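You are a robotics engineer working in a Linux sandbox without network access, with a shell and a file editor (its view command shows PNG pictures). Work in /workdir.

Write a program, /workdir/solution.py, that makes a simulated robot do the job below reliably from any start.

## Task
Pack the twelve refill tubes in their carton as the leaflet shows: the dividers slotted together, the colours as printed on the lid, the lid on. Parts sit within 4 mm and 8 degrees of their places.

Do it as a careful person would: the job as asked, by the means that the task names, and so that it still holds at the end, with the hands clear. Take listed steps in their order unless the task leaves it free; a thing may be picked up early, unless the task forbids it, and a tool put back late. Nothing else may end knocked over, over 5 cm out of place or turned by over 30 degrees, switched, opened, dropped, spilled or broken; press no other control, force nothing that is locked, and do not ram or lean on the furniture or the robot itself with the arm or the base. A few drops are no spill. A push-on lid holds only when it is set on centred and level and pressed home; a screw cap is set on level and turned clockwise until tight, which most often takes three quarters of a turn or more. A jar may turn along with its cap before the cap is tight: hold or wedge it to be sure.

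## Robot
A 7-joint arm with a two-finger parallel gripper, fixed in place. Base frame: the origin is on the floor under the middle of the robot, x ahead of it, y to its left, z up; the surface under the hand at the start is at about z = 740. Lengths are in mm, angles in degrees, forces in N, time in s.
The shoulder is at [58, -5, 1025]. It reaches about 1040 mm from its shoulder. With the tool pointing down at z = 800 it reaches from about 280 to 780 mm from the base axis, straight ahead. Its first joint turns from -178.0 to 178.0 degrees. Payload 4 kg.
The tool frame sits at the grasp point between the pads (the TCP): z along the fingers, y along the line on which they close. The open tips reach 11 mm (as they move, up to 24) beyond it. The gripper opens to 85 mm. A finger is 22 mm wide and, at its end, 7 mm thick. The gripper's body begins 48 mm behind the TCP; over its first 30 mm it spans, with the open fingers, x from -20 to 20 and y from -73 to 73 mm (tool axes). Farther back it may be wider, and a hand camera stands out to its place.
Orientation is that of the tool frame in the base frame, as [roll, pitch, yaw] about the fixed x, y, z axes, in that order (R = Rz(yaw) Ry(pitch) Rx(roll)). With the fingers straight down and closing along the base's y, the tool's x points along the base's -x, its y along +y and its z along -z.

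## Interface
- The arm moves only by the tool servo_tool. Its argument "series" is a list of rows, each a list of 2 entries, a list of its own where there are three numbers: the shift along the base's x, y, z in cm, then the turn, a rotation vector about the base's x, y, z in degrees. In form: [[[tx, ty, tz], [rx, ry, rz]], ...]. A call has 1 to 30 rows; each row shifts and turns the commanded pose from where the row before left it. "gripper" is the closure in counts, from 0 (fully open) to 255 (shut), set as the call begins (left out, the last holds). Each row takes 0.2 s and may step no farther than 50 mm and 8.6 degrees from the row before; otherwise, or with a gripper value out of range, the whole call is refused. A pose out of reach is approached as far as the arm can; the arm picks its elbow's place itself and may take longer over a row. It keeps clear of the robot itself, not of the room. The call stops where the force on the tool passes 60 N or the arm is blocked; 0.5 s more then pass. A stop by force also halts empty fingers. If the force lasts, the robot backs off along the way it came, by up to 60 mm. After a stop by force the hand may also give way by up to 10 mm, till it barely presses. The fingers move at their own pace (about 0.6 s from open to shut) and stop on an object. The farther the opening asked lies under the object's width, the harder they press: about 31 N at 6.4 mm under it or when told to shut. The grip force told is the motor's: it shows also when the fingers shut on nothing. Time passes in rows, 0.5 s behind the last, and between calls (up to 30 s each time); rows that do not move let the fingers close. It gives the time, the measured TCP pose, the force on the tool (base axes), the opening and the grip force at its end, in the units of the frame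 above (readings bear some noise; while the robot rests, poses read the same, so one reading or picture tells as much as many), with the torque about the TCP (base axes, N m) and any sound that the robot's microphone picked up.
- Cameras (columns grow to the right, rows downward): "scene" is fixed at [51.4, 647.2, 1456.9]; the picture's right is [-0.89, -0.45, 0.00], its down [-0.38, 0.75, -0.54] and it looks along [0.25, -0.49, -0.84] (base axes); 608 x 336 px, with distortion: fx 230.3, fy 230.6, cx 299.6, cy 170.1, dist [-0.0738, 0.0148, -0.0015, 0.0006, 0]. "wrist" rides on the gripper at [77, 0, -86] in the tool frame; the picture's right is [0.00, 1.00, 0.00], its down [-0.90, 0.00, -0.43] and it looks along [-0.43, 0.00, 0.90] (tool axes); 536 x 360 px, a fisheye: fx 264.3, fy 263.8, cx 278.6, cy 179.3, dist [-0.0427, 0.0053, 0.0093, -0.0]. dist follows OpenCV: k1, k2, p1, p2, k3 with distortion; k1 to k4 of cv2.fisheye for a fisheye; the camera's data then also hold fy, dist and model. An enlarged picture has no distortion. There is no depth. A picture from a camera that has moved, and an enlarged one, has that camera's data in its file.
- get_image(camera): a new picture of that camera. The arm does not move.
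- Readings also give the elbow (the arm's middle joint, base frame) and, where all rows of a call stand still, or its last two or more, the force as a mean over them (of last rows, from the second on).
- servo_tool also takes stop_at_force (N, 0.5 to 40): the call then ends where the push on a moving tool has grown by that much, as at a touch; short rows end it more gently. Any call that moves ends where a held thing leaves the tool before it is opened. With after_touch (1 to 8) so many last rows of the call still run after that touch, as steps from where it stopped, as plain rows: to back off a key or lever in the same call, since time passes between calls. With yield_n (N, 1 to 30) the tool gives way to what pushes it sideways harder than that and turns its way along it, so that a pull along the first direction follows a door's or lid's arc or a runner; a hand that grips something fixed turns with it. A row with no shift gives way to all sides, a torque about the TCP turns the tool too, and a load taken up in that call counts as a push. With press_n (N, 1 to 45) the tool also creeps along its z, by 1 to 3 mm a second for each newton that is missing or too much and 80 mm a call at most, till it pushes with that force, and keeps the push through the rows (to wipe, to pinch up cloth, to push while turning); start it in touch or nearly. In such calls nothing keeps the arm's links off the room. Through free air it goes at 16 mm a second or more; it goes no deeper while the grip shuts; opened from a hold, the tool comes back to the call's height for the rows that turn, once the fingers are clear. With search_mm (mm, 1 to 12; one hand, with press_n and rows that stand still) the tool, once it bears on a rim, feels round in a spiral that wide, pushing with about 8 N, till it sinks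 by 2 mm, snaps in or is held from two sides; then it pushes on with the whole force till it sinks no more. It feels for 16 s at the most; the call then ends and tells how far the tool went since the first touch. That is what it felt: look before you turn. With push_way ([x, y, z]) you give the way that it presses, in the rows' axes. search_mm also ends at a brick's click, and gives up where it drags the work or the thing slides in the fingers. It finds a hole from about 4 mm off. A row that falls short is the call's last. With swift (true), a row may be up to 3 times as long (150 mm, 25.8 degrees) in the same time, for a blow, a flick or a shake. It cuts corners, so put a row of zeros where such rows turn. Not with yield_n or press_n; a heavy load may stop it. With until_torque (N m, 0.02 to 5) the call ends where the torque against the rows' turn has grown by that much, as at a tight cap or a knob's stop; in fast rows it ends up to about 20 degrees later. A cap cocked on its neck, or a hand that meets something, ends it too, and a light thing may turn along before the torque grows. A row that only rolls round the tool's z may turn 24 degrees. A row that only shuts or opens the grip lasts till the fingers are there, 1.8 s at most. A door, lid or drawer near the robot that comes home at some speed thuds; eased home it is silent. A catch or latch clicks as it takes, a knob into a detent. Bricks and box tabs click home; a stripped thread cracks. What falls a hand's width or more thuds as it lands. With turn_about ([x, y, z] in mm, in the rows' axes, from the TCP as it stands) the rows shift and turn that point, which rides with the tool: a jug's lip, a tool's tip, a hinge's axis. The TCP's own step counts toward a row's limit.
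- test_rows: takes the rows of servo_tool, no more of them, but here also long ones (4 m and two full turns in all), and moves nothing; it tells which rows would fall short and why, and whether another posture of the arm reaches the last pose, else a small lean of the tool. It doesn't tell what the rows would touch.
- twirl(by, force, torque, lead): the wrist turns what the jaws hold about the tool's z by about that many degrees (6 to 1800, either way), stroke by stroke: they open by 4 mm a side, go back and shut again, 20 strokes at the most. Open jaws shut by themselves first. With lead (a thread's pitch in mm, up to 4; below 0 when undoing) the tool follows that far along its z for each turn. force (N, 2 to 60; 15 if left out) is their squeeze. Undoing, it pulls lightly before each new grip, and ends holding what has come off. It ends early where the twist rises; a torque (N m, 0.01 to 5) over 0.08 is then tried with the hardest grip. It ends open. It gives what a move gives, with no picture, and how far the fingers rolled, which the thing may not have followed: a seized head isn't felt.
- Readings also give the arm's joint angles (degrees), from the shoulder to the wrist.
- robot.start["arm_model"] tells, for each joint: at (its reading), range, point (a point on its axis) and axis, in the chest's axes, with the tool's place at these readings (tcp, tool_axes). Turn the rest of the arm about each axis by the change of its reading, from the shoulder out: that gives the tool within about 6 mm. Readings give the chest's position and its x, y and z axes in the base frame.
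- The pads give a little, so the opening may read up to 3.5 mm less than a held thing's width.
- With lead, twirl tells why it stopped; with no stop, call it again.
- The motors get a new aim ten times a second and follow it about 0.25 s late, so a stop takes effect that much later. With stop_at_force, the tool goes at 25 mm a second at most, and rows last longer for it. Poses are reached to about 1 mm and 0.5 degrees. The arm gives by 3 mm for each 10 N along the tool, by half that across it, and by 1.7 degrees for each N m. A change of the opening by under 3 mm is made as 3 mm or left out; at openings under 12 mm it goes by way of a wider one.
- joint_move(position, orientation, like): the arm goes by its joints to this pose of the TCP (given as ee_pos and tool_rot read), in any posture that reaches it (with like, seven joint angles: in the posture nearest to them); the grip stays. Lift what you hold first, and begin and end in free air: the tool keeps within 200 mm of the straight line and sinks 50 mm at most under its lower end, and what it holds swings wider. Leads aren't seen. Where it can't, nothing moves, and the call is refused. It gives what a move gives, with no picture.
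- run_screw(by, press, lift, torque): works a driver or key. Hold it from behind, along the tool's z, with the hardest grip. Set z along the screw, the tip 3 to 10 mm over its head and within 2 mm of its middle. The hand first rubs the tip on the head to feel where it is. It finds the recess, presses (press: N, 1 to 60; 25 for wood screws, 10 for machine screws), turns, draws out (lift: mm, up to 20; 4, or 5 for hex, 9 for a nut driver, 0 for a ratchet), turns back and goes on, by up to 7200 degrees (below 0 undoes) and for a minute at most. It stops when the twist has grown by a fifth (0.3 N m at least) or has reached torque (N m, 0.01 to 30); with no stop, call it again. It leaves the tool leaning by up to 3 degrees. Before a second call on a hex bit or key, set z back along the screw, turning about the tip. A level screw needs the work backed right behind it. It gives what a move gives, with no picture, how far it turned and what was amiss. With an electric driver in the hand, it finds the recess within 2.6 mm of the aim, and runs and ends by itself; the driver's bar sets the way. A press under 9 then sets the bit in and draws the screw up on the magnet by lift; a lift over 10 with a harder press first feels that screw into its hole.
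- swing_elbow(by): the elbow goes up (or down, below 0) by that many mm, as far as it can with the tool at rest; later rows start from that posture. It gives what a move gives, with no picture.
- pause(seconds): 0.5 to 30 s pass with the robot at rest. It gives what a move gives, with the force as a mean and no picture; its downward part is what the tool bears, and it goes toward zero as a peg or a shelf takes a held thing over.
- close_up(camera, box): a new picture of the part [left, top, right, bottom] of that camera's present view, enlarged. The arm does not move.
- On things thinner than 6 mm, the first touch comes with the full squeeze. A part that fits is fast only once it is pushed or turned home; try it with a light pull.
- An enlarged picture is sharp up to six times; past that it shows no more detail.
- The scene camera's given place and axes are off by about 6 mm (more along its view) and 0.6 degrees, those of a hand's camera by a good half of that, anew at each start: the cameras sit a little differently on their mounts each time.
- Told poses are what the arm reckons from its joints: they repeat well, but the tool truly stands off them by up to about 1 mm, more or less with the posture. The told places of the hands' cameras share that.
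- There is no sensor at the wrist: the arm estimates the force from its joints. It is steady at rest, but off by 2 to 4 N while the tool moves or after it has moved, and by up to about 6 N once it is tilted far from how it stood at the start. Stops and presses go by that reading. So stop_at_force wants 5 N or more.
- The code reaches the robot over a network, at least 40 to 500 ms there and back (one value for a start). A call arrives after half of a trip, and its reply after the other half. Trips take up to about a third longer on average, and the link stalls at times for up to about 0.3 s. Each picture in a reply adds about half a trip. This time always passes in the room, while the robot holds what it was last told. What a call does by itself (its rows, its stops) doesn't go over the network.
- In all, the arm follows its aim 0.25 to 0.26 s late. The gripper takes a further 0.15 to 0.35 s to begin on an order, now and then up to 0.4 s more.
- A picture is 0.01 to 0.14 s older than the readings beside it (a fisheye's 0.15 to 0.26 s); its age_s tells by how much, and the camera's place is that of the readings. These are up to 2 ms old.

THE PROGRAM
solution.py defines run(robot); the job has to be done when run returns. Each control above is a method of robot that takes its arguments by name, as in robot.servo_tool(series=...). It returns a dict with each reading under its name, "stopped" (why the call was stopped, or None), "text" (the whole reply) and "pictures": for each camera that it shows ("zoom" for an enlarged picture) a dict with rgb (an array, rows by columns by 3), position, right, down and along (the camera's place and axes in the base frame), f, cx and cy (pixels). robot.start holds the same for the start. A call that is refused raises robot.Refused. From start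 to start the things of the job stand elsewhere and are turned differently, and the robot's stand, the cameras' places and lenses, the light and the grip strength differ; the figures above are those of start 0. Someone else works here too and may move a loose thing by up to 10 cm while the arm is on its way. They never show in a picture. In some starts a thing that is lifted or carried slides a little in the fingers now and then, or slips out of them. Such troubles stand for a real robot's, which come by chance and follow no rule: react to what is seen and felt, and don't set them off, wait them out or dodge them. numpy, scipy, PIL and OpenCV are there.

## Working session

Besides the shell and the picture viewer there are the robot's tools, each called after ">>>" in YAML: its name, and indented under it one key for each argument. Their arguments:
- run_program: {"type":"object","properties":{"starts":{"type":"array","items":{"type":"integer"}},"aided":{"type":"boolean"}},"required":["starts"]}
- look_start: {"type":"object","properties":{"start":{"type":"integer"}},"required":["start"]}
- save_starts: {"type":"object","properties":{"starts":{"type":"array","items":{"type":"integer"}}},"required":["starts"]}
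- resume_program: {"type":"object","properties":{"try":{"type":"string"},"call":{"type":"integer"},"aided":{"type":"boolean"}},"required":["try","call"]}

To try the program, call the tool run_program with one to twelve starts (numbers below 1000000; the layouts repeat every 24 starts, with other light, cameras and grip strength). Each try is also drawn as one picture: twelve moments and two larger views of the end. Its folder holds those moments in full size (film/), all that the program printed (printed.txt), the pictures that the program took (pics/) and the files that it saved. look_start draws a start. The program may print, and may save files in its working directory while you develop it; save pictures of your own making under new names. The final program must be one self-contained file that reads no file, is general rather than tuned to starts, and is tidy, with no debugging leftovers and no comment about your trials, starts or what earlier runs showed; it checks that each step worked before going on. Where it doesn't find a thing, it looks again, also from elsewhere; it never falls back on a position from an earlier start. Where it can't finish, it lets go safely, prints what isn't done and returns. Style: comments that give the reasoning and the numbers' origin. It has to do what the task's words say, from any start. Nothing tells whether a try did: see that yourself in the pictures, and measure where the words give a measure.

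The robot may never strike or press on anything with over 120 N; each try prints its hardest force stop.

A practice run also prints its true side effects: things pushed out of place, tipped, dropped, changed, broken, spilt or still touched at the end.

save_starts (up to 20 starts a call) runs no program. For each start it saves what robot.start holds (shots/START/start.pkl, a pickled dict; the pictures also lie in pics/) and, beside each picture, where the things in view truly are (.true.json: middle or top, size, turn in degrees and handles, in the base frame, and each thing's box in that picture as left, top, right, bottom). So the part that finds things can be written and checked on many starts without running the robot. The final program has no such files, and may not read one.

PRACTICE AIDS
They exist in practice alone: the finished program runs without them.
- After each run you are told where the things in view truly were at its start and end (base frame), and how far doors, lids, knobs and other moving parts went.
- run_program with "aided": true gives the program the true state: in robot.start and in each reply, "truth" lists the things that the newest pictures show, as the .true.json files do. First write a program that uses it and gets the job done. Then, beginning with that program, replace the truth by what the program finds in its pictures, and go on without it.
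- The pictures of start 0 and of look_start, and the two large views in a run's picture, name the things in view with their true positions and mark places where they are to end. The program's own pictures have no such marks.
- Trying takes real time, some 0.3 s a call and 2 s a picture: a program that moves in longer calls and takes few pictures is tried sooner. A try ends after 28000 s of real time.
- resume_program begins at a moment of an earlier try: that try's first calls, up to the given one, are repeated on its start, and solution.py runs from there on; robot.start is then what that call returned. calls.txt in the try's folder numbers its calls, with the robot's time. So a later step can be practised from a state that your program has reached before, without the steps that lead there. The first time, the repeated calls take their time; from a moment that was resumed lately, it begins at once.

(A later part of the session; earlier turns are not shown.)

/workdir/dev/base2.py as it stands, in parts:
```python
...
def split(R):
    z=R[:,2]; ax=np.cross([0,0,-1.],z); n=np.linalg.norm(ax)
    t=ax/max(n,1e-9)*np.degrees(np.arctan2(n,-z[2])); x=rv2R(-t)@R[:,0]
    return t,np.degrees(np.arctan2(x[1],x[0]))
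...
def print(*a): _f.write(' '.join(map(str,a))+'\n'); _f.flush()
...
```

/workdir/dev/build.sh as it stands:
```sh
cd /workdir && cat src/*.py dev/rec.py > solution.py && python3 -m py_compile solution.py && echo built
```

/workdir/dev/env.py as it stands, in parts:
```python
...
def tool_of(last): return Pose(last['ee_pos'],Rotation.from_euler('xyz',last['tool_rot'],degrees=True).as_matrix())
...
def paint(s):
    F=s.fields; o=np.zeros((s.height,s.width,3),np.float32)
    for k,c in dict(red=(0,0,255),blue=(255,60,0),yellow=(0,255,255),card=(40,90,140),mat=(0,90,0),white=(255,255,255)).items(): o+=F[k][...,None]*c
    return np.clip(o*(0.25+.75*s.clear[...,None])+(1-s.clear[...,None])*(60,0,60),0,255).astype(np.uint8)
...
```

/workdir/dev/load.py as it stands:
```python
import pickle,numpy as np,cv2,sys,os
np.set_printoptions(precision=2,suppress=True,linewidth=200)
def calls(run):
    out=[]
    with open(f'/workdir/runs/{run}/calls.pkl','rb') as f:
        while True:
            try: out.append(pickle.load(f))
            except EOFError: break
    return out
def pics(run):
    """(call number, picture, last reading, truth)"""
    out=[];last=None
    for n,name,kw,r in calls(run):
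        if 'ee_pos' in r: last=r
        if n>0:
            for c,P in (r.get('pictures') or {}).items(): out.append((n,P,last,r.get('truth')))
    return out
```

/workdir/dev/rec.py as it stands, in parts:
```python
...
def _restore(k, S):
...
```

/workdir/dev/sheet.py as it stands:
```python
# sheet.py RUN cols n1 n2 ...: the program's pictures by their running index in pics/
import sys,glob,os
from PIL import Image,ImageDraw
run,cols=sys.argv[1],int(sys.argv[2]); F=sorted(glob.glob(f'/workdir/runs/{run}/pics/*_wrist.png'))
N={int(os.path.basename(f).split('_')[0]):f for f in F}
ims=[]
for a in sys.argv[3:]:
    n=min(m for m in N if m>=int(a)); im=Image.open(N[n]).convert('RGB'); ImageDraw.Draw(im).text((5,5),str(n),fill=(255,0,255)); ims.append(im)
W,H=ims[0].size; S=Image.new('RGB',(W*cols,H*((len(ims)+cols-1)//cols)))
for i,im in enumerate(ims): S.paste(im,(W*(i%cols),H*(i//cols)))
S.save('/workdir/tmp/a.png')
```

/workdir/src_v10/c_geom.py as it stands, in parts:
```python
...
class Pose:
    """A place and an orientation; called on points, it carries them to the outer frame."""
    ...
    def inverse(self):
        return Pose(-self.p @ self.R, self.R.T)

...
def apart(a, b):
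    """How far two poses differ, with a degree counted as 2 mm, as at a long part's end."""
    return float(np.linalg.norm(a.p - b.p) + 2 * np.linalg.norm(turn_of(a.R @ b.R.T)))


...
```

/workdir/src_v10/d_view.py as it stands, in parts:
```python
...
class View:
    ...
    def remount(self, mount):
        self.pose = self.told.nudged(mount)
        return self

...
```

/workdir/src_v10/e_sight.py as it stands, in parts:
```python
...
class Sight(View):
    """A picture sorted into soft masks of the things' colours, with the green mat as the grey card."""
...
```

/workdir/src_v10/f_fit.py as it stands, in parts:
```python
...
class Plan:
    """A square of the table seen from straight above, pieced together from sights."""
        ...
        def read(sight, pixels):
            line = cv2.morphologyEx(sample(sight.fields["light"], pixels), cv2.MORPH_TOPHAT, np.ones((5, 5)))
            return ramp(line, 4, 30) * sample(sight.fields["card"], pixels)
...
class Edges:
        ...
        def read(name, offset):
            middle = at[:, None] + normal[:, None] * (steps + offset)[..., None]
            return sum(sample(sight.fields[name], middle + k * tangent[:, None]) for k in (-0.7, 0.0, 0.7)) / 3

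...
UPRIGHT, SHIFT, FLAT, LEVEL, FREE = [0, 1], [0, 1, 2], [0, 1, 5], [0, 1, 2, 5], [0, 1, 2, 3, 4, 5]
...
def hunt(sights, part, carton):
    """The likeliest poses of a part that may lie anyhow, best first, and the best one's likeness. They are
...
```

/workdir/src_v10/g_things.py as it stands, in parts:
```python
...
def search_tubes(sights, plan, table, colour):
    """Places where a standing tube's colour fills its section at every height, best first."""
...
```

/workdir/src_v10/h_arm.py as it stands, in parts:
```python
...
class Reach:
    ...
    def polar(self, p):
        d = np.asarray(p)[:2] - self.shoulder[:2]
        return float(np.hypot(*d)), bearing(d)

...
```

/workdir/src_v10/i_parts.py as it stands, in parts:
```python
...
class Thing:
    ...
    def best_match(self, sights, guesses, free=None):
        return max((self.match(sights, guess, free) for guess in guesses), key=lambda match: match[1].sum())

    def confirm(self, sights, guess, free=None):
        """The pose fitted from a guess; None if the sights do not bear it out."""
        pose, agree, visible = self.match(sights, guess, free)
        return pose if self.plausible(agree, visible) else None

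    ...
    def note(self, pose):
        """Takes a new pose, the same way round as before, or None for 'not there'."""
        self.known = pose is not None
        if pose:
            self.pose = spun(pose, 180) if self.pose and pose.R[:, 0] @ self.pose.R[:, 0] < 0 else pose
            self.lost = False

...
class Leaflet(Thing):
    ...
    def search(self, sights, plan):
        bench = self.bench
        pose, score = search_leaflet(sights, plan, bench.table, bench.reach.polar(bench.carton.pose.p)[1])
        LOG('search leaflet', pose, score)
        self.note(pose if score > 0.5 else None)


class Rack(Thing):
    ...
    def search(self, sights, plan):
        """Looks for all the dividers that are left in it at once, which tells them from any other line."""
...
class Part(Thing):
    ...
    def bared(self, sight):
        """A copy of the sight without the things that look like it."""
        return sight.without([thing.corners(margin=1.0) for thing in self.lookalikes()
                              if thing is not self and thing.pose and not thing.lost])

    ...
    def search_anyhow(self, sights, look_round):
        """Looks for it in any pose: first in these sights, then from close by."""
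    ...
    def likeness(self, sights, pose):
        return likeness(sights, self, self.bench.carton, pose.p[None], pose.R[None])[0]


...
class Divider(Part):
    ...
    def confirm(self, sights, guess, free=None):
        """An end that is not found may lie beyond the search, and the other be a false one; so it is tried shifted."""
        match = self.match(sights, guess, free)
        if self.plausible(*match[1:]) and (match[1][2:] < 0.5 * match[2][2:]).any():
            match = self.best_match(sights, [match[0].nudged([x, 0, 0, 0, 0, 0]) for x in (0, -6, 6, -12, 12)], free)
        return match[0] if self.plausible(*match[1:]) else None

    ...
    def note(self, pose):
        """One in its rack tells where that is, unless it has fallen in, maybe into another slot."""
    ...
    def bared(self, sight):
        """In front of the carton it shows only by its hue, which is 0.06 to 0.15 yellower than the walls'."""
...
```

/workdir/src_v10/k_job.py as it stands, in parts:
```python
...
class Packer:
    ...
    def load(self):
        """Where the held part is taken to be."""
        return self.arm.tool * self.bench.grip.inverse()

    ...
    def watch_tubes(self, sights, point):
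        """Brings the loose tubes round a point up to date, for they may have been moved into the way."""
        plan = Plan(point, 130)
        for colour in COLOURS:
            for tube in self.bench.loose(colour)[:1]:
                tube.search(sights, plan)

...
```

```bash
cd /workdir; cat dev/env.py; cat src/d_view.py | sed -n 1,70p; cat src/h_arm.py | sed -n 1,60p; grep -n "TAKE" runs/078_start1040/log.txt | cut -c1-120; cat dev/t82.py
```

```text
import glob
from load import *
from sheet import sheet
for _f in sorted(glob.glob('/workdir/src/*.py')): exec(compile(open(_f).read(),_f,'exec'))
def LOG(*a): print(*a)
def tool_of(last): return Pose(last['ee_pos'],Rotation.from_euler('xyz',last['tool_rot'],degrees=True).as_matrix())
def sights(run):
    out=[]
    for n,P,last,T in pics(run):
        if P.get('model')!='fisheye': continue
        t=tool_of(last)
        s=Sight(P,t,last['gripper_width']); s.n=n; s.truth=T; out.append(s)
    return out
def bgr(s): return s.rgb[...,::-1].copy()
def dots(im,px,c=(0,255,255),k=1):
    for p in np.reshape(px,(-1,2)): cv2.circle(im,tuple(((p+.5)*k*16-8).astype(int).tolist()),12,c,-1,cv2.LINE_AA,4)
    return im
def paint(s):
    F=s.fields; o=np.zeros((s.height,s.width,3),np.float32)
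    for k,c in dict(red=(0,0,255),blue=(255,60,0),yellow=(0,255,255),card=(40,90,140),mat=(0,90,0),white=(255,255,255)).items(): o+=F[k][...,None]*c
    return np.clip(o*(0.25+.75*s.clear[...,None])+(1-s.clear[...,None])*(60,0,60),0,255).astype(np.uint8)
SET=(0,1,4,5,10,14,15,17,22,23)
Pose.__repr__=lambda x:'P[%s|%s]' % (np.round(x.p, 1), np.round(turn_of(x.R), 1))

# ---------------------------------------------------------------- pictures

class View:
    """One picture with its lens and its place. `mount` corrects the told place of the camera."""

    def __init__(self, picture, tool=None, opening=None):
        self.rgb = np.asarray(picture["rgb"])
        self.height, self.width = self.rgb.shape[:2]
        self.focal = np.array([picture["f"], picture.get("fy", picture["f"])])
        self.centre = np.array([picture["cx"], picture["cy"]])
        self.fisheye = picture.get("model") == "fisheye"
        self.dist = np.append(picture.get("dist", []), np.zeros(5))
        axes = np.column_stack([picture["right"], picture["down"], picture["along"]])
        # The hand camera's place is reckoned from the TCP, so that what is seen and what is moved to agree.
        self.told = Pose(picture["position"] if tool is None else tool(CAMERA), Rotation.from_matrix(axes).as_matrix())
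        self.pose = self.told
        self.tool, self.opening = tool, opening

    def remount(self, mount):
        self.pose = self.told.nudged(mount)
        return self

    def _fish(self, t):
        k = self.dist
        return 1 + t ** 2 * (k[0] + t ** 2 * (k[1] + t ** 2 * (k[2] + t ** 2 * k[3])))

    def _bend(self, a, b):
        k = self.dist
        r2 = np.minimum(a * a + b * b, 4.0)
        g = 1 + r2 * (k[0] + r2 * (k[1] + r2 * k[4]))
        return (a * g + 2 * k[2] * a * b + k[3] * (r2 + 2 * a * a),
                b * g + 2 * k[3] * a * b + k[2] * (r2 + 2 * b * b))

    def project(self, points, pose=None):
        x, y, z = np.moveaxis((pose or self.pose).local(points), -1, 0)
        if self.fisheye:
            r = np.maximum(np.hypot(x, y), 1e-9)
            t = np.minimum(np.arctan2(r, z), 1.5)
            scale = t * self._fish(t) / r
            a, b = x * scale, y * scale
        else:
            z = np.maximum(z, 1.0)
            a, b = self._bend(x / z, y / z)
        return np.stack([a, b], -1) * self.focal + self.centre

    def rays(self, pixels):
        a, b = np.moveaxis((np.asarray(pixels, float) - self.centre) / self.focal, -1, 0)
        if self.fisheye:
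            t = seen = np.maximum(np.hypot(a, b), 1e-9)
            for _ in range(6):
                t = seen / self._fish(t)
            d = [a / seen * np.sin(t), b / seen * np.sin(t), np.cos(t)]
        else:
            x, y = a, b
            for _ in range(8):
                bent = self._bend(x, y)
                x, y = x + a - bent[0], y + b - bent[1]
            d = [x, y, np.ones_like(x)]
        return unit(np.stack(d, -1)) @ self.pose.R.T

    def on_level(self, pixels, z):
        """Where the rays of these pixels meet the level plane at height z."""
        d = self.rays(pixels)
        return self.pose.p + d * ((z - self.pose.p[2]) / np.minimum(d[..., 2], -0.02))[..., None]


# ---------------------------------------------------------------- the arm

class Reach:
    """Where the arm gets to, from its link lengths; the elbow is taken to point up."""

    def __init__(self, start):
        model = start["arm_model"]
        chest = Pose(start["chest position"], np.array(start["chest axes"]).T)
        point = chest(model["point"])
        self.shoulder = np.append(point[0][:2], point[1][2])
        axis = np.array(model["axis"]) @ chest.R.T
        self.upper = abs((point[3] - point[1]) @ axis[2])
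        self.fore = abs((point[5] - point[3]) @ axis[4])
        self.hand = float(np.linalg.norm(chest(model["tcp"]) - point[5]))

    def polar(self, p):
        d = np.asarray(p)[:2] - self.shoulder[:2]
        return float(np.hypot(*d)), bearing(d)

    def point(self, radius, azimuth, z):
        return np.append(self.shoulder[:2] + radius * heading(azimuth)[:2], z)

    def posture(self, tool):
        """Spare length of the stretched arm, and the angles of joints 4 to 7."""
        wrist = tool.p - self.hand * tool.R[:, 2]
        radius, azimuth = self.polar(wrist)
        rise = wrist[2] - self.shoulder[2]
        a, b, span = self.upper, self.fore, np.hypot(radius, rise)
        elbow = np.arccos(np.clip((span ** 2 - a * a - b * b) / (2 * a * b), -1, 1))
        pitch = np.pi / 2 - np.arctan2(rise, radius) + np.arctan2(a * np.sin(elbow), b + a * np.cos(elbow))
        M = (turn((0, 0, azimuth)) @ turn((0, np.degrees(pitch), 0))).T @ tool.R
        return (a + b - span, np.degrees(elbow), bearing(M[:, 2]), angle_between(M[:, 2], UP),
                wrap(180 - bearing((-M[2, 0], M[2, 1]))))

    def elbow_height(self, tool):
        wrist = tool.p - self.hand * tool.R[:, 2] - self.shoulder
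        a, b, span = self.upper, self.fore, np.linalg.norm(wrist)
        lift = np.arccos(np.clip((a * a + span ** 2 - b * b) / (2 * a * span), -1, 1))
        return self.shoulder[2] + a * np.sin(np.arcsin(wrist[2] / span) + lift)

    def allows(self, tool, spare=8.0):
        """Inside the joints' ranges, and off the straight wrist where the servo would flail."""
        left, elbow, twist, bend, roll = self.posture(tool)
        return left >= spare and elbow < 135 and abs(twist) < 115 and 14 < bend < 108 and abs(roll) < 158


class Arm:
    """Moves to absolute poses through servo_tool, and keeps the last readings."""

    STILL = [[0.0, 0.0, 0.0], [0.0, 0.0, 0.0]]

    def __init__(self, robot):
        self.robot = robot
        self.reach = Reach(robot.start)
        self.last = robot.start

    @property
    def tool(self):
        axes = Rotation.from_euler("xyz", self.last["tool_rot"], degrees=True).as_matrix()
49:TAKE short divider P[[124.3 515.5 791.7]|[ 0.   0.  19.2]] True
76:TAKE short divider P[[113.4 545.5 791.7]|[ 0.   0.  19.3]] True
103:TAKE short divider P[[102.8 575.6 791.7]|[ 0.   0.  19.4]] True
130:TAKE short divider P[[ 92.3 605.8 791.7]|[ 0.   0.  19.4]] True
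157:TAKE short divider P[[ 81.7 636.  791.7]|[ 0.   0.  19.4]] True
182:TAKE short divider P[[ 80.8 634.8 791.7]|[ 0.   0.  19.5]] True
209:TAKE long divider P[[185.3 671.2 791.7]|[  0.    0.  -47.6]] True
242:TAKE red tube P[[260.4 377.8 771.7]|[0. 0. 0.]] True
275:TAKE blue tube P[[679.6 283.7 771.7]|[0. 0. 0.]] True
294:TAKE blue tube P[[691.  368.9 771.7]|[0. 0. 0.]] True
326:TAKE yellow tube P[[620.4 371.4 771.7]|[0. 0. 0.]] True
358:TAKE yellow tube P[[602.3  74.6 771.7]|[0. 0. 0.]] True
392:TAKE red tube P[[779.8 482.8 771.7]|[0. 0. 0.]] True
425:TAKE blue tube P[[504.1 147.4 771.7]|[0. 0. 0.]] True
460:TAKE blue tube P[[438.7 301.1 771.7]|[0. 0. 0.]] True
495:TAKE red tube P[[506.  546.  771.7]|[0. 0. 0.]] True
527:TAKE yellow tube P[[532.7 234.3 771.7]|[0. 0. 0.]] True
561:TAKE yellow tube P[[310.3 418.7 771.7]|[0. 0. 0.]] True
593:TAKE blue tube P[[593.4 167.2 771.7]|[0. 0. 0.]] True
626:TAKE red tube P[[587.4 282.7 771.7]|[0. 0. 0.]] True
from env import *
import re
exec(open('/workdir/dev/rec.py').read().split('class Rec:')[0].replace("_f = open('log.txt', 'w')","_f=sys.stdout"))
LOG=lambda *a:None
class Rb: pass
from multiprocessing import Pool
def one(run):
    out=[]; C=calls(run); rb=Rb(); rb.start=C[0][3]; k=Packer(rb); n=0; want=None; todo=[]
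    for l in open(f'/workdir/runs/{run}/log.txt'):
        m=re.match(r'  #(\d+) (\w+)',l)
        if m:
            n=int(m[1])
            if want and m[2]=='get_image': todo.append((n,want)); want=None
        m=re.match(r'TAKE long divider P\[\[(.*?)\]\|\[(.*?)\]\]',l)
        if m:
            p=Pose(list(map(float,m[1].split())),turn(list(map(float,m[2].split()))))
            want=p if p.tilt<0.1 else None
    for n,p in todo:
        r=[r for m,_,_,r in C if m==n][0]; _restore(k,r['state']); d=k.bench.dividers[-1]
        last=[x for mm,_,_,x in C if mm<n and 'ee_pos' in x][-1]
        s=Sight(r['pictures']['wrist'],tool_of(last),last['gripper_width'],k.mat).remount(k.mount)
        q=d.confirm([s],p)
        T=[t for t in r.get('truth') or [] if 'divider' in t['name'] and 'holder' not in t['name']]
        if not q or not T: continue
        t=min(T,key=lambda t:np.linalg.norm(np.subtract(t['centre'],p((0,0,-20)))))
        pts=q(line((-14,0,0),(14,0,0),0.5)); v=sample(s.fields['light'],s.project(pts)); x=np.linspace(-14,14,len(v))
        out.append((run,n,round(p.p[2]-k.bench.table),t['tilt'],round(float(s.sees(pts).mean()),2),round(float(v[abs(x)<5].min()/np.median(v)),2),round(float(np.median(v)-v[abs(x)<5].min()),2)))
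    return out
runs=[f.split('/')[-2] for f in sorted(glob.glob('/workdir/runs/0[67]*/log.txt'))]
R=sum(Pool(4).map(one,runs),[])
for r in R:
    if r[3]>90: print(r)
up=[r for r in R if r[3]<90]; print(len(up))
for r in sorted(up,key=lambda r:r[5])[:8]: print(r)
print(np.percentile([r[5] for r in up],[5,25,50,75,95]))
```

```bash
cd /workdir/dev; mv sheet.py rawsheet.py; ls __pycache__ | grep sheet; grep -ho "sheet([^#]*" *.py | grep -v "sheet_of" | sed 's/.*\]/]/' | sort | uniq -c | sort -rn | head -12; python3 - <<'E'
import marshal,dis,glob
f=glob.glob('__pycache__/sheet*')
if f:
    c=marshal.loads(open(f[0],'rb').read()[16:])
    print(c.co_consts, c.co_names)
    for k in c.co_consts:
        if hasattr(k,'co_varnames'): print(k.co_varnames,k.co_consts,k.co_names)
E
cat verify.py
```

```text
      2 sheet(ims,cols=3)
      2 sheet(ims,cols=3 if len(ims)!=4 else 2)
      2 ],cols=2)
      1 sheet(o,cols=6)
      1 sheet(o)
      1 sheet(ims,cols=4)
      1 sheet(ims,cols=2)
      1 ],cols=3)
      1 ])
# verify.py BATCH start:x,y,yaw ...: the carton from above just before the lid went on, and the lid at the end
import sys,glob,json,cv2,numpy as np
sys.path.insert(0,'/workdir/dev'); from final_1 import View,Pose
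def view(f):
    d=json.load(open(f[:-3]+'json')); d['rgb']=cv2.imread(f); return View(d)
def top(v,c,z,k=1.05):
    u,w=np.meshgrid(np.arange(-150,150,1/k),np.arange(68,-68,-1/k))
    px=v.project(c(np.stack([u,w,0*u+z],-1))).astype(np.float32)
    return cv2.remap(v.rgb,px,None,cv2.INTER_LINEAR)
def colours(v,c,z,row):
    s=''
    for w in (row,-row):
        for u in 44*np.arange(-2.5,3):
            x,y=v.project(c([u,w,z])).round().astype(int)
            if not(2<x<534 and 2<y<358): s+='?'; continue
            h,sat,val=cv2.cvtColor(np.median(v.rgb[y-2:y+3,x-2:x+3].reshape(-1,3),0).astype(np.uint8)[None,None],cv2.COLOR_BGR2HSV)[0,0]
            s+='?' if sat<110 or val<90 else 'R' if h<8 or h>165 else 'Y' if 19<h<38 else 'B' if 95<h<130 else '?'
    return s
tiles=[]
for a in sys.argv[2:]:
    s,p=a.split(':'); x,y,yaw=map(float,p.split(',')); c=Pose.flat(x,y,0,yaw)
    F=sorted(glob.glob(f'/workdir/runs/{sys.argv[1]}_start{s}/pics/*_wrist.png'),key=lambda f:int(f.split('/')[-1].split('_')[0]))
    V=[view(f) for f in F[-40:]]
    def bare(v):  # no white print over the carton
        t=top(v,c,825)[20:-20,20:-20]; return (t.min(-1)>150).mean()<0.06
    near=[v for v in V if np.linalg.norm(v.pose.p[:2]-c.p[:2])<170 and v.pose.p[2]>985 and bare(v)]
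    ins=max(near[-3:],key=lambda v:-colours(v,c,803,22).count('?'))
    A,B=top(ins,c,803),top(V[-1],c,825.5)
    print(s,colours(ins,c,803,22),colours(V[-1],c,825.5,33))
    cv2.putText(A,s,(2,12),0,0.45,(0,255,255),1); tiles.append(np.vstack([A,B,np.zeros((6,A.shape[1],3),np.uint8)]))
while len(tiles)%4: tiles.append(0*tiles[0])
cv2.imwrite('/workdir/tmp/v.png',np.vstack([np.hstack(tiles[i:i+4]) for i in range(0,len(tiles),4)]))ls: cannot access '__pycache__': No such file or directory
```

```bash
cd /workdir/dev; cat > sheet.py <<'E'
import cv2,numpy as np
def sheet(ims,cols=3,out='/workdir/tmp/a.png'):
    h,w=max(i.shape[0] for i in ims),max(i.shape[1] for i in ims)
    S=np.zeros((h*((len(ims)+cols-1)//cols),w*cols,3),np.uint8)
    for k,i in enumerate(ims): S[h*(k//cols):h*(k//cols)+i.shape[0],w*(k%cols):w*(k%cols)+i.shape[1]]=i
    cv2.imwrite(out,S)
E
cat > raw.py <<'E'
# sights from the pictures of a run made with the clean build
from env import *
import json
exec(open('/workdir/dev/rec.py').read().split('class Rec:')[0].replace("_f = open('log.txt', 'w')","_f=sys.stdout"))
class Rb: pass
def twin(run,n):
    """a packer in the state of a logged run on the same start"""
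    C=calls(run); rb=Rb(); rb.start=C[0][3]; k=Packer(rb)
    _restore(k,[r for m,_,_,r in C if m>=n and r.get('state')][0]['state'])
    _,P,last,_=[p for p in pics(run) if p[1].get('model')=='fisheye'][0]
    k.cam=tool_of(last).inverse()*Pose(P['position'],Rotation.from_matrix(np.column_stack([P['right'],P['down'],P['along']])).as_matrix())
    return k
def raw(k,run,i,opening=0):
    d=json.load(open(f'/workdir/runs/{run}/pics/{i:03d}_wrist.json')); d['rgb']=cv2.imread(f'/workdir/runs/{run}/pics/{i:03d}_wrist.png')[...,::-1].copy()
    c=Pose(d['position'],Rotation.from_matrix(np.column_stack([d['right'],d['down'],d['along']])).as_matrix())
    s=Sight(d,c*k.cam.inverse(),opening,k.mat).remount(k.mount); s.n=i; return s
E
cat > t83.py <<'E'
from raw import *
R='077_start1040'; k=twin('078_start1040',185); b=k.bench
for t in b.tubes: print(t.name,t.pose,t.known,t.packed)
print(b.carton.pose,b.leaflet.pose)
S={i:raw(k,R,i) for i in (230,233,235,237,239,241,244,246,248,250,253,255,257,259,261,264,266,268,270,272,275)}
S[278]=raw(k,R,278,48)
b.carton.note(b.carton.confirm([S[230],S[235]],b.carton.pose))
t=[t for t in b.tubes if t.colour=='red' and t.pose.p[0]>700][0]; t.known=False; t.lost=True; t.packed=False
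for ids in ((233,235,237),(239,241,244),(246,239,241),(246,248,257),(278,),(278,266,257),(278,239)):
    ss=[t.bared(S[i]) for i in ids]; g,sc=hunt(ss,t,b.carton); print(ids,g[:1],sc)
    if g:
        pose,agree,vis=t.best_match(ss,g[:3],FREE); print('   ',pose,pose.tilt,agree,vis,t.likeness(ss,pose)/sc, k.reach.polar(pose.p))
ss=[S[i] for i in (248,257,266,275)]
print(search_tubes(ss,Plan(t.pose.p,450,2.5),b.table,'red'))
t.search(ss,Plan(t.pose.p,450,2.5)); print(t.known,t.pose)
sheet([paint(t.bared(S[i])) for i in (233,237,246,257,266,278)])
E
python3 t83.py
```

```text
mount [ 4.16  0.76 -4.98  0.26 -0.18  0.11] P[[408.  492.6 741.7]|[  0.    0.  134.8]]
red tube P[[587.3 283.7 771.7]|[0. 0. 0.]] True False
red tube P[[506.  546.  771.7]|[0. 0. 0.]] True False
red tube P[[501.4 430.  774.7]|[0. 0. 0.]] True True
red tube P[[779.8 482.8 771.7]|[0. 0. 0.]] True False
blue tube P[[592.6 167.6 771.7]|[0. 0. 0.]] True False
blue tube P[[504.1 147.4 771.7]|[0. 0. 0.]] True False
blue tube P[[470.  461.4 774.7]|[0. 0. 0.]] True True
blue tube P[[438.7 301.1 771.7]|[0. 0. 0.]] True False
yellow tube P[[620.  371.1 771.7]|[0. 0. 0.]] False False
yellow tube P[[533.  234.3 771.7]|[0. 0. 0.]] True False
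yellow tube P[[602.3  74.6 771.7]|[0. 0. 0.]] True False
yellow tube P[[308.5 419.5 771.7]|[0. 0. 0.]] True False
P[[408.  492.6 741.7]|[  0.    0.  134.8]] P[[531.4 600.2 740. ]|[  0.    0.  -42.9]]
  fit carton [-1.71 -0.16  0.  ] [ 0.    0.   -0.34] [86 69 46 45] [86 69 46 48] True
(233, 235, 237) [P[[753.5 470.3 763.7]|[ 94.7  55.7 -75.1]]] 0.2673667371273041
  fit red tube [ 5.77  0.73 -2.87] [ -0.54 -12.43   0.92] [29 18 14] [33 18 14] True
  fit red tube [ 7.39 -0.54 -3.93] [  5.12 -10.83   1.79] [29 18 14] [33 18 14] True
  fit red tube [ 2.13  4.32 -1.88] [11.81 -6.53  0.99] [29 17 13] [33 17 14] True
    P[[756.3 473.1 758.5]|[ 84.4  47.7 -82.4]] 86.07348722727833 [29 18 14] [33 18 14] 0.5521928220525386 (841.6449941214994, 34.194176673268736)
(239, 241, 244) [P[[754.2 469.9 764.2]|[ 94.   57.4 -77.8]]] 0.26623353362083435
  fit red tube [ 6.49  0.58 -3.3 ] [ -0.82 -11.89   0.51] [28 17 14] [32 17 14] True
  fit red tube [ 6.24  0.73 -3.06] [ -1.11 -12.73   0.3 ] [28 17 14] [32 17 14] True
  fit red tube [ 6.59  0.48 -3.63] [ -2.62 -13.67  -0.03] [27 18 14] [31 18 14] True
    P[[756.8 473.3 758.3]|[ 83.5  50.4 -84.7]] 86.01560561905794 [28 17 14] [32 17 14] 0.5528072725522385 (842.2022089596683, 34.18571118770116)
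(246, 239, 241) [P[[759.  478.5 757.4]|[ 90.   49.3 -72.1]]] 0.45586850549723235
  fit red tube [ 2.64 -0.93  2.34] [ 2.17 -5.24  0.35] [37 35 25] [37 35 28] True
  fit red tube [ 2.63 -0.74  2.21] [ 2.12 -4.75  0.3 ] [37 35 25] [37 35 28] True
  fit red tube [ 2.6  -1.38  2.33] [ 2.9  -4.11  0.36] [38 33 25] [38 34 28] True
    P[[758.  476.6 754.5]|[ 87.8  44.6 -76.7]] 88.71368397096283 [37 35 25] [37 35 28] 0.563647520502168 (845.068443591101, 34.32085797853296)
(246, 248, 257) [P[[752.8 470.3 769.6]|[117.5  73.5 -65.2]]] 0.6825013756752014
  fit red tube [11.28  1.12  1.02] [-5.26 16.04  3.17] [47 30 25] [50 34 34] True
  fit red tube [11.57  0.17  1.43] [-2.37 15.27  2.26] [47 29 26] [51 33 34] True
  fit red tube [11.76  1.22  0.34] [-5.58 12.07  1.33] [44 29 29] [53 33 33] True
    P[[755.9 474.8 759.6]|[127.2  78.4 -44.3]] 139.29009582727485 [47 30 25] [50 34 34] 0.28974996309387446 (842.2551169191723, 34.3016281513777)
(278,) [P[[755.  473.8 770.1]|[ 83.8  58.6 -89.5]]] 0.7692307829856873
  fit red tube [12.11  0.05 -0.63] [-0.99  2.11  0.03] [17 17 14] [17 17 14] True
  fit red tube [ 5.04 -0.17  0.77] [ 0.63  1.06 -0.19] [17 17 14] [17 17 14] True
  fit red tube [ 5.86 -0.14  0.75] [ 1.92 -4.09  0.13] [17 17 14] [17 17 14] True
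    P[[754.5 474.4 758. ]|[ 85.1  60.4 -87.5]] 90.63375301888667 [17 17 14] [17 17 14] 1.0 (840.8810335148186, 34.33154203049516)
(278, 266, 257) [P[[756.4 474.7 762.1]|[101.9  47.1 -64.4]]] 0.7563205890785982
  fit red tube [ 2.76 -2.19  0.82] [-0.25 -3.78 -0.48] [51 51 39] [54 54 42] True
  fit red tube [ 2.71 -2.24  0.9 ] [-1.27 -3.61 -0.1 ] [51 51 39] [54 54 42] True
  fit red tube [ 2.86 -2.08  0.93] [-0.65 -3.57 -0.15] [52 50 39] [55 54 42] True
    P[[755.3 475.1 758.7]|[ 98.9  45.4 -67.5]] 99.59465597683459 [51 51 39] [54 54 42] 0.8394799281948244 (841.9838128836249, 34.34077208358176)
(278, 239) [P[[756.9 474.1 759.8]|[ 92.5  60.3 -78.9]]] 0.767203152179718
  fit red tube [ 2.93 -0.95  0.  ] [ 1.53  5.59 -0.05] [24 27 11] [36 36 28] True
  fit red tube [2.19 0.48 1.26] [-0.36 -8.11 -0.59] [31 29 14] [35 35 28] True
  fit red tube [ 3.04 -1.28  0.  ] [ 2.45  5.49 -0.87] [24 27 11] [36 36 28] True
    P[[756.3 472.7 759.1]|[ 82.4  55.5 -88.3]] 86.50983422522343 [31 29 14] [35 35 28] 0.7748399510765346 (841.458507458496, 34.167373760101086)
[P[[587.3 285.3 771.7]|[0. 0. 0.]], P[[507.3 547.8 771.7]|[0. 0. 0.]], P[[739.8 455.3 771.7]|[0. 0. 0.]], P[[499.8 440.3 771.7]|[0. 0. 0.]]]
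  fit red tube [ 0.18 -0.82  0.  ] [0. 0. 0.] [40 32 28] [40 32 28] True
  fit red tube [-0.91 -0.72  0.  ] [0. 0. 0.] [56 52 42] [56 52 42] True
  fit red tube [9.07 3.71 0.  ] [0. 0. 0.] [18 44 24] [57 51 42] True
  fit red tube [0.1  0.04 0.  ] [0. 0. 0.] [20 44 24] [57 51 42] True
True P[[748.9 459.  771.7]|[0. 0. 0.]]
```

```bash
cd /workdir; cat dev/h1.sh; ls runs/077_start1034/pics | grep wrist.png | sed 's/_wrist.png//' | tr '\n' ' ' | cut -c330-1100; python3 - <<'E'
import glob,json,numpy as np
from PIL import Image,ImageDraw
F=sorted(glob.glob('/workdir/runs/077_start1034/pics/*_wrist.png'))
F=[f for f in F if int(f.split('/')[-1][:3])>205][:130:2]
W,H=178,120; S=Image.new('RGB',(W*9,H*((len(F)+8)//9)))
for i,f in enumerate(F):
    im=Image.open(f).convert('RGB').resize((W,H)); ImageDraw.Draw(im).text((2,2),f.split('/')[-1][:3],fill=(255,0,255)); S.paste(im,(W*(i%9),H*(i//9)))
S.save('/workdir/tmp/a.png')
E
```

```text
cd /workdir; sh dev/build.sh; sed "s/SEED/${1:-0}/" dev/drop1.py >> solution.py; python3 -c "import ast;ast.parse(open('solution.py').read())"
88 291 294 298 301 306 308 311 313 315 317 319 323 325 327 329 331 333 336 338 340 343 345 347 349 351 353 355 357 360 362 364 367 370 372 374 376 378 381 383 385 387 389 391 393 395 397 400 406 412 416 418 420 422 424 426 429 437 442 445 448 452 454 457 459 462 465 469 472 475 478 481 486 489 492 495 498 502 505 508 511 515 519 522 525 528 531 535 538 541 543 545 548 552 555 559 561 567 
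```

View /workdir/tmp/a.png

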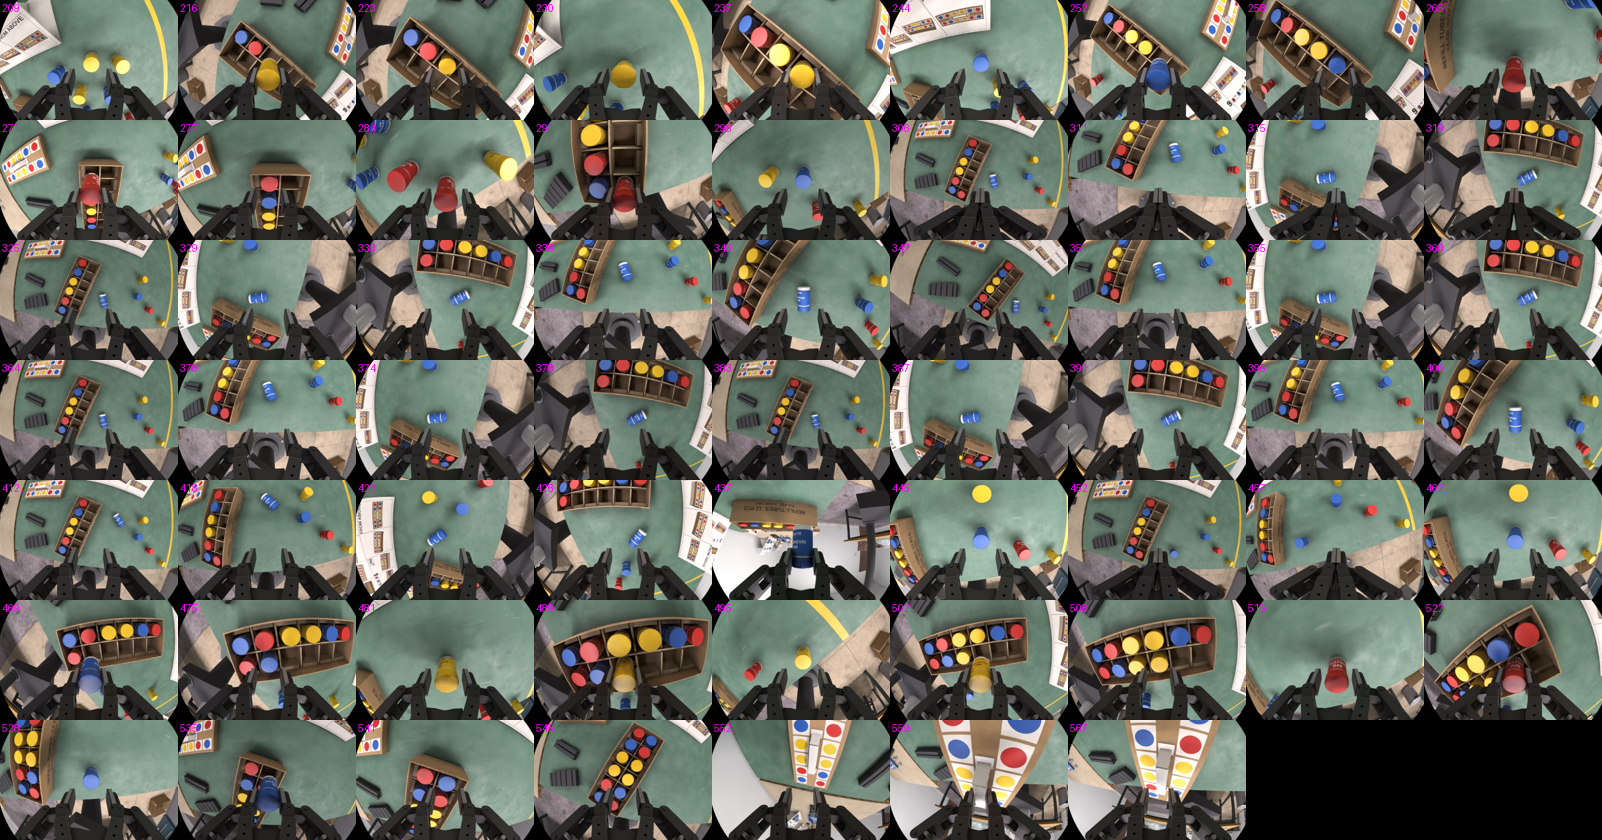

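```bash
cd /workdir/dev; cat > t84.py <<'E'
from raw import *
R='077_start1034'; k=twin('078_start1034',250); b=k.bench
for t in b.tubes: print(t.name,t.pose,t.known,t.packed)
S={i:raw(k,R,i,0) for i in (306,308,311,313,315,317,319)}
for i in (323,325,327,329,331,333,336,338,340,343,397,400): S[i]=raw(k,R,i,48)
b.carton.note(b.carton.confirm([S[306],S[308]],b.carton.pose))
t=[t for t in b.tubes if t.colour=='blue' and not t.packed][0]
for ids,top in (((315,317,319),323),((336,338,340),343)):
    t.known=False; t.lost=True
    t.search_anyhow([S[i] for i in ids],lambda *a:[S[i] for i in ids]); print(t.known,t.pose,t.pose.tilt)
    print('--',search_tubes([S[top]],Plan(t.pose.p,130),b.table,'blue'))
    e=t.pose; k.watch_tubes([S[top]],t.pose.p); print(t.known,t.pose,apart(t.pose,e))
sheet([lab for lab in (bgr(S[323]),paint(S[323]),bgr(S[343]),paint(S[343]),bgr(S[400]),paint(S[400]))],cols=2)
E
python3 t84.py; cat drop1.py; grep -n "def apart" -A6 ../src/c_geom.py
```

```text
mount [ 2.97  2.97 -3.96  0.35 -0.15 -0.14] P[[336.  458.8 739.8]|[ 0.   0.  28.1]]
red tube P[[558.2 151.3 769.8]|[0. 0. 0.]] True False
red tube P[[249.7 388.3 772.8]|[0. 0. 0.]] True True
red tube P[[267.7 446.2 772.8]|[  0.   0. 180.]] True True
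red tube P[[422.8 531.  772.8]|[0. 0. 0.]] True True
blue tube P[[288.2 408.1 772.8]|[ 0.   0.  98.1]] False False
blue tube P[[383.7 509.8 772.8]|[  0.   0. 180.]] True True
blue tube P[[537.4 256.9 769.8]|[0. 0. 0.]] True False
blue tube P[[228.8 426.4 772.8]|[0. 0. 0.]] True True
yellow tube P[[305.4 468.7 772.8]|[  0.   0. 180.]] True True
yellow tube P[[615.8 300.6 769.8]|[0. 0. 0.]] True False
yellow tube P[[344.9 488.2 772.8]|[  0.   0. 180.]] True True
yellow tube P[[600.5  10.1 769.8]|[0. 0. 0.]] True False
  fit carton [-2.35 -1.14  0.  ] [ 0.    0.   -0.32] [65 60 17 24] [65 60 17 48] True
hunt blue tube P[[394.  341.1 762.5]|[  77.2   91.6 -105.1]] 0.6871704459190369
search rack P[[ 93.9 564.5 789.8]|[ 0.   0.  61.5]] 0.9481710195541382
hunt blue tube P[[394.  341.1 762.5]|[  77.2   91.6 -105.1]] 0.6871704459190369
  fit blue tube [ 2.   -0.95  2.19] [ 4.79 -3.42  0.45] [39 35 25] [55 53 42] True
  fit blue tube [ 0.38 -2.11  2.04] [ 0.08 -6.36  0.46] [39 35 25] [55 53 42] True
  fit blue tube [2.99 0.32 1.62] [ 4.19 -1.79  0.2 ] [44 32 28] [55 51 42] True
  fit blue tube [ 1.38 -1.28  2.21] [ 3.15 -5.56  0.9 ] [39 27 26] [55 53 42] True
  fit blue tube [3.22 0.64 1.63] [ 3.6  -0.71  0.41] [44 31 29] [54 52 42] True
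  fit blue tube [ 2.74 -2.21  1.44] [ 0.94 -2.45  0.14] [45 31 31] [55 53 42] True
  fit blue tube [ 1.84 -2.41  1.72] [ 0.6  -5.3   0.83] [43 32 28] [54 52 42] True
  fit blue tube [ 1.63 -0.91  2.18] [ 4.64 -3.41  0.3 ] [39 34 25] [55 53 42] True
fallen P[[392.1 340.3 759.1]|[ 95.   38.9 -70.8]] [45 31 31] [55 53 42] 0.7972511813234449
True P[[392.1 340.3 757.7]|[ 90.6  57.7 -84.9]] 93.68219647774528
-- [P[[392.1 336.3 769.8]|[0. 0. 0.]]]
  fit blue tube [ 0.05  0.01 -0.77] [ 1.2  -0.    0.08] [17  0 14] [17 19 14] True
True P[[392.4 341.  757.7]|[ 91.4  56.9 -85.7]] 3.1825059464321805
hunt blue tube P[[394.1 341.1 762.3]|[  79.7   86.1 -105.5]] 0.7017435431480408
search rack P[[ 93.4 564.  789.8]|[ 0.   0.  61.5]] 0.9445427060127258
hunt blue tube P[[394.1 341.1 762.3]|[  79.7   86.1 -105.5]] 0.7017435431480408
  fit blue tube [3.88 0.96 1.53] [-2.06 -0.36  0.11] [47 24 32] [55 53 42] True
  fit blue tube [2.97 0.07 1.62] [ 0.16 -2.44  0.07] [47 34 29] [55 54 42] True
  fit blue tube [5.56 2.63 1.04] [ 2.19 -3.87  0.33] [34 31 36] [55 53 42] True
  fit blue tube [ 2.66 -2.39  1.35] [-1.22  2.55 -0.04] [46 23 32] [55 53 42] True
  fit blue tube [3.42 0.6  1.47] [-2.   -0.25  0.18] [46 23 31] [55 53 42] True
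  fit blue tube [3.55 0.62 1.58] [ 0.75 -3.21  0.4 ] [45 21 29] [55 53 42] True
  fit blue tube [3.81 0.81 1.58] [-0.8  -2.02  0.36] [46 32 30] [54 52 42] True
  fit blue tube [ 2.64 -3.04  1.55] [-0.47  0.72  0.23] [46 25 32] [54 54 42] True
fallen P[[392.  340.3 759.6]|[  78.9   85.5 -104.9]] [47 34 29] [55 54 42] 0.7931045348956024
True P[[392.  340.3 757.5]|[ 90.6  57.1 -85.5]] 93.28905221145159
-- [P[[392.  336.3 769.8]|[0. 0. 0.]]]
  fit blue tube [ 0.05  0.25 -0.82] [ 0.98 -0.    0.06] [17  0 14] [17 19 14] True
True P[[392.6 340.9 757.5]|[ 91.3  56.5 -86.2]] 2.8329499014426487

# ======== development only: opens the fingers once on the way, to practise the recovery
_DROP = dict(kind=Divider, which=(0, 0, 1, 1, 2, 3, 4, 5), rows=(4, 22), seed=SEED)
_st = {}
_ga = Rec.__getattr__
def _dropper(s, name):
    call = _ga(s, name)
    if name != 'servo_tool': return call
    def servo(**kw):
        b = _P[0].bench; part = b.held; rows = kw['series']
        if not _st:
            rng = np.random.default_rng(int(abs(sum(s.start['ee_pos'])) * 10) + int(s.start['pictures']['wrist']['rgb'].sum() % 1000) + _DROP['seed'])
            _st.update(k=int(rng.choice(_DROP['which'])), m=int(rng.integers(*_DROP['rows'])) if rng.random() < 0.75 else int(rng.integers(5, 10)), part=None)
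        if (part is not None and isinstance(part, _DROP['kind']) and _st['part'] is None and set(kw) == {'series'} and len(rows) > 2
                and sum(p.packed for p in b.parts if isinstance(p, _DROP['kind'])) >= _st['k']):
            m = _st['m']
            if m >= len(rows): _st['m'] = m - len(rows)
            else:
                _st['part'] = part
                if m: call(series=rows[:m])
                LOG('DROP', part.name)
                call(series=rows[m:m + 2], gripper=int(np.interp(b.grip.width + 5, (0, 2.9, 18.0, 33.3, 42.8, 85.1), (255, 245, 200, 155, 128, 0))))
                r = dict(call(series=[Arm.STILL], gripper=255)); r['stopped'] = 'dropped'
                return r
        return call(**kw)
    return servo
Rec.__getattr__ = _dropper
_install = Packer.install
def _inst(k, parts, place):
    if _st.get('part') and _st['part'].packed and not any(d.lost or d.pose and not d.packed and not d.racked for d in k.bench.dividers):
        raise Impasse('RECOVERED %s' % [int(d.packed) for d in k.bench.dividers])
    if parts and not isinstance(parts[0], (Divider, _DROP['kind'])) and _DROP['kind'] is Divider:
        raise Impasse('dividers done')
    _install(k, parts, place)
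Packer.install = _inst
_pr = print
def _run2(robot, _r=run):
    import builtins
    out = []
    old = builtins.print
    builtins.print = lambda *a: out.append(' '.join(map(str, a)))
    try: _r(robot)
    finally:
        builtins.print = old
        print(len(out), 'lines;', [l for l in out if l.startswith('Stopped')])
run = _run2
84:def apart(a, b):
85-    """How far two poses differ, with a degree counted as 2 mm, as at a long part's end."""
86-    return float(np.linalg.norm(a.p - b.p) + 2 * np.linalg.norm(turn_of(a.R @ b.R.T)))
87-
88-
89-def hand_axes(yaw, lean=0.0, toward=0.0):
90-    """Tool axes: fingers down, camera on the side `yaw`, tips swung by `lean` `toward` a bearing."""
```

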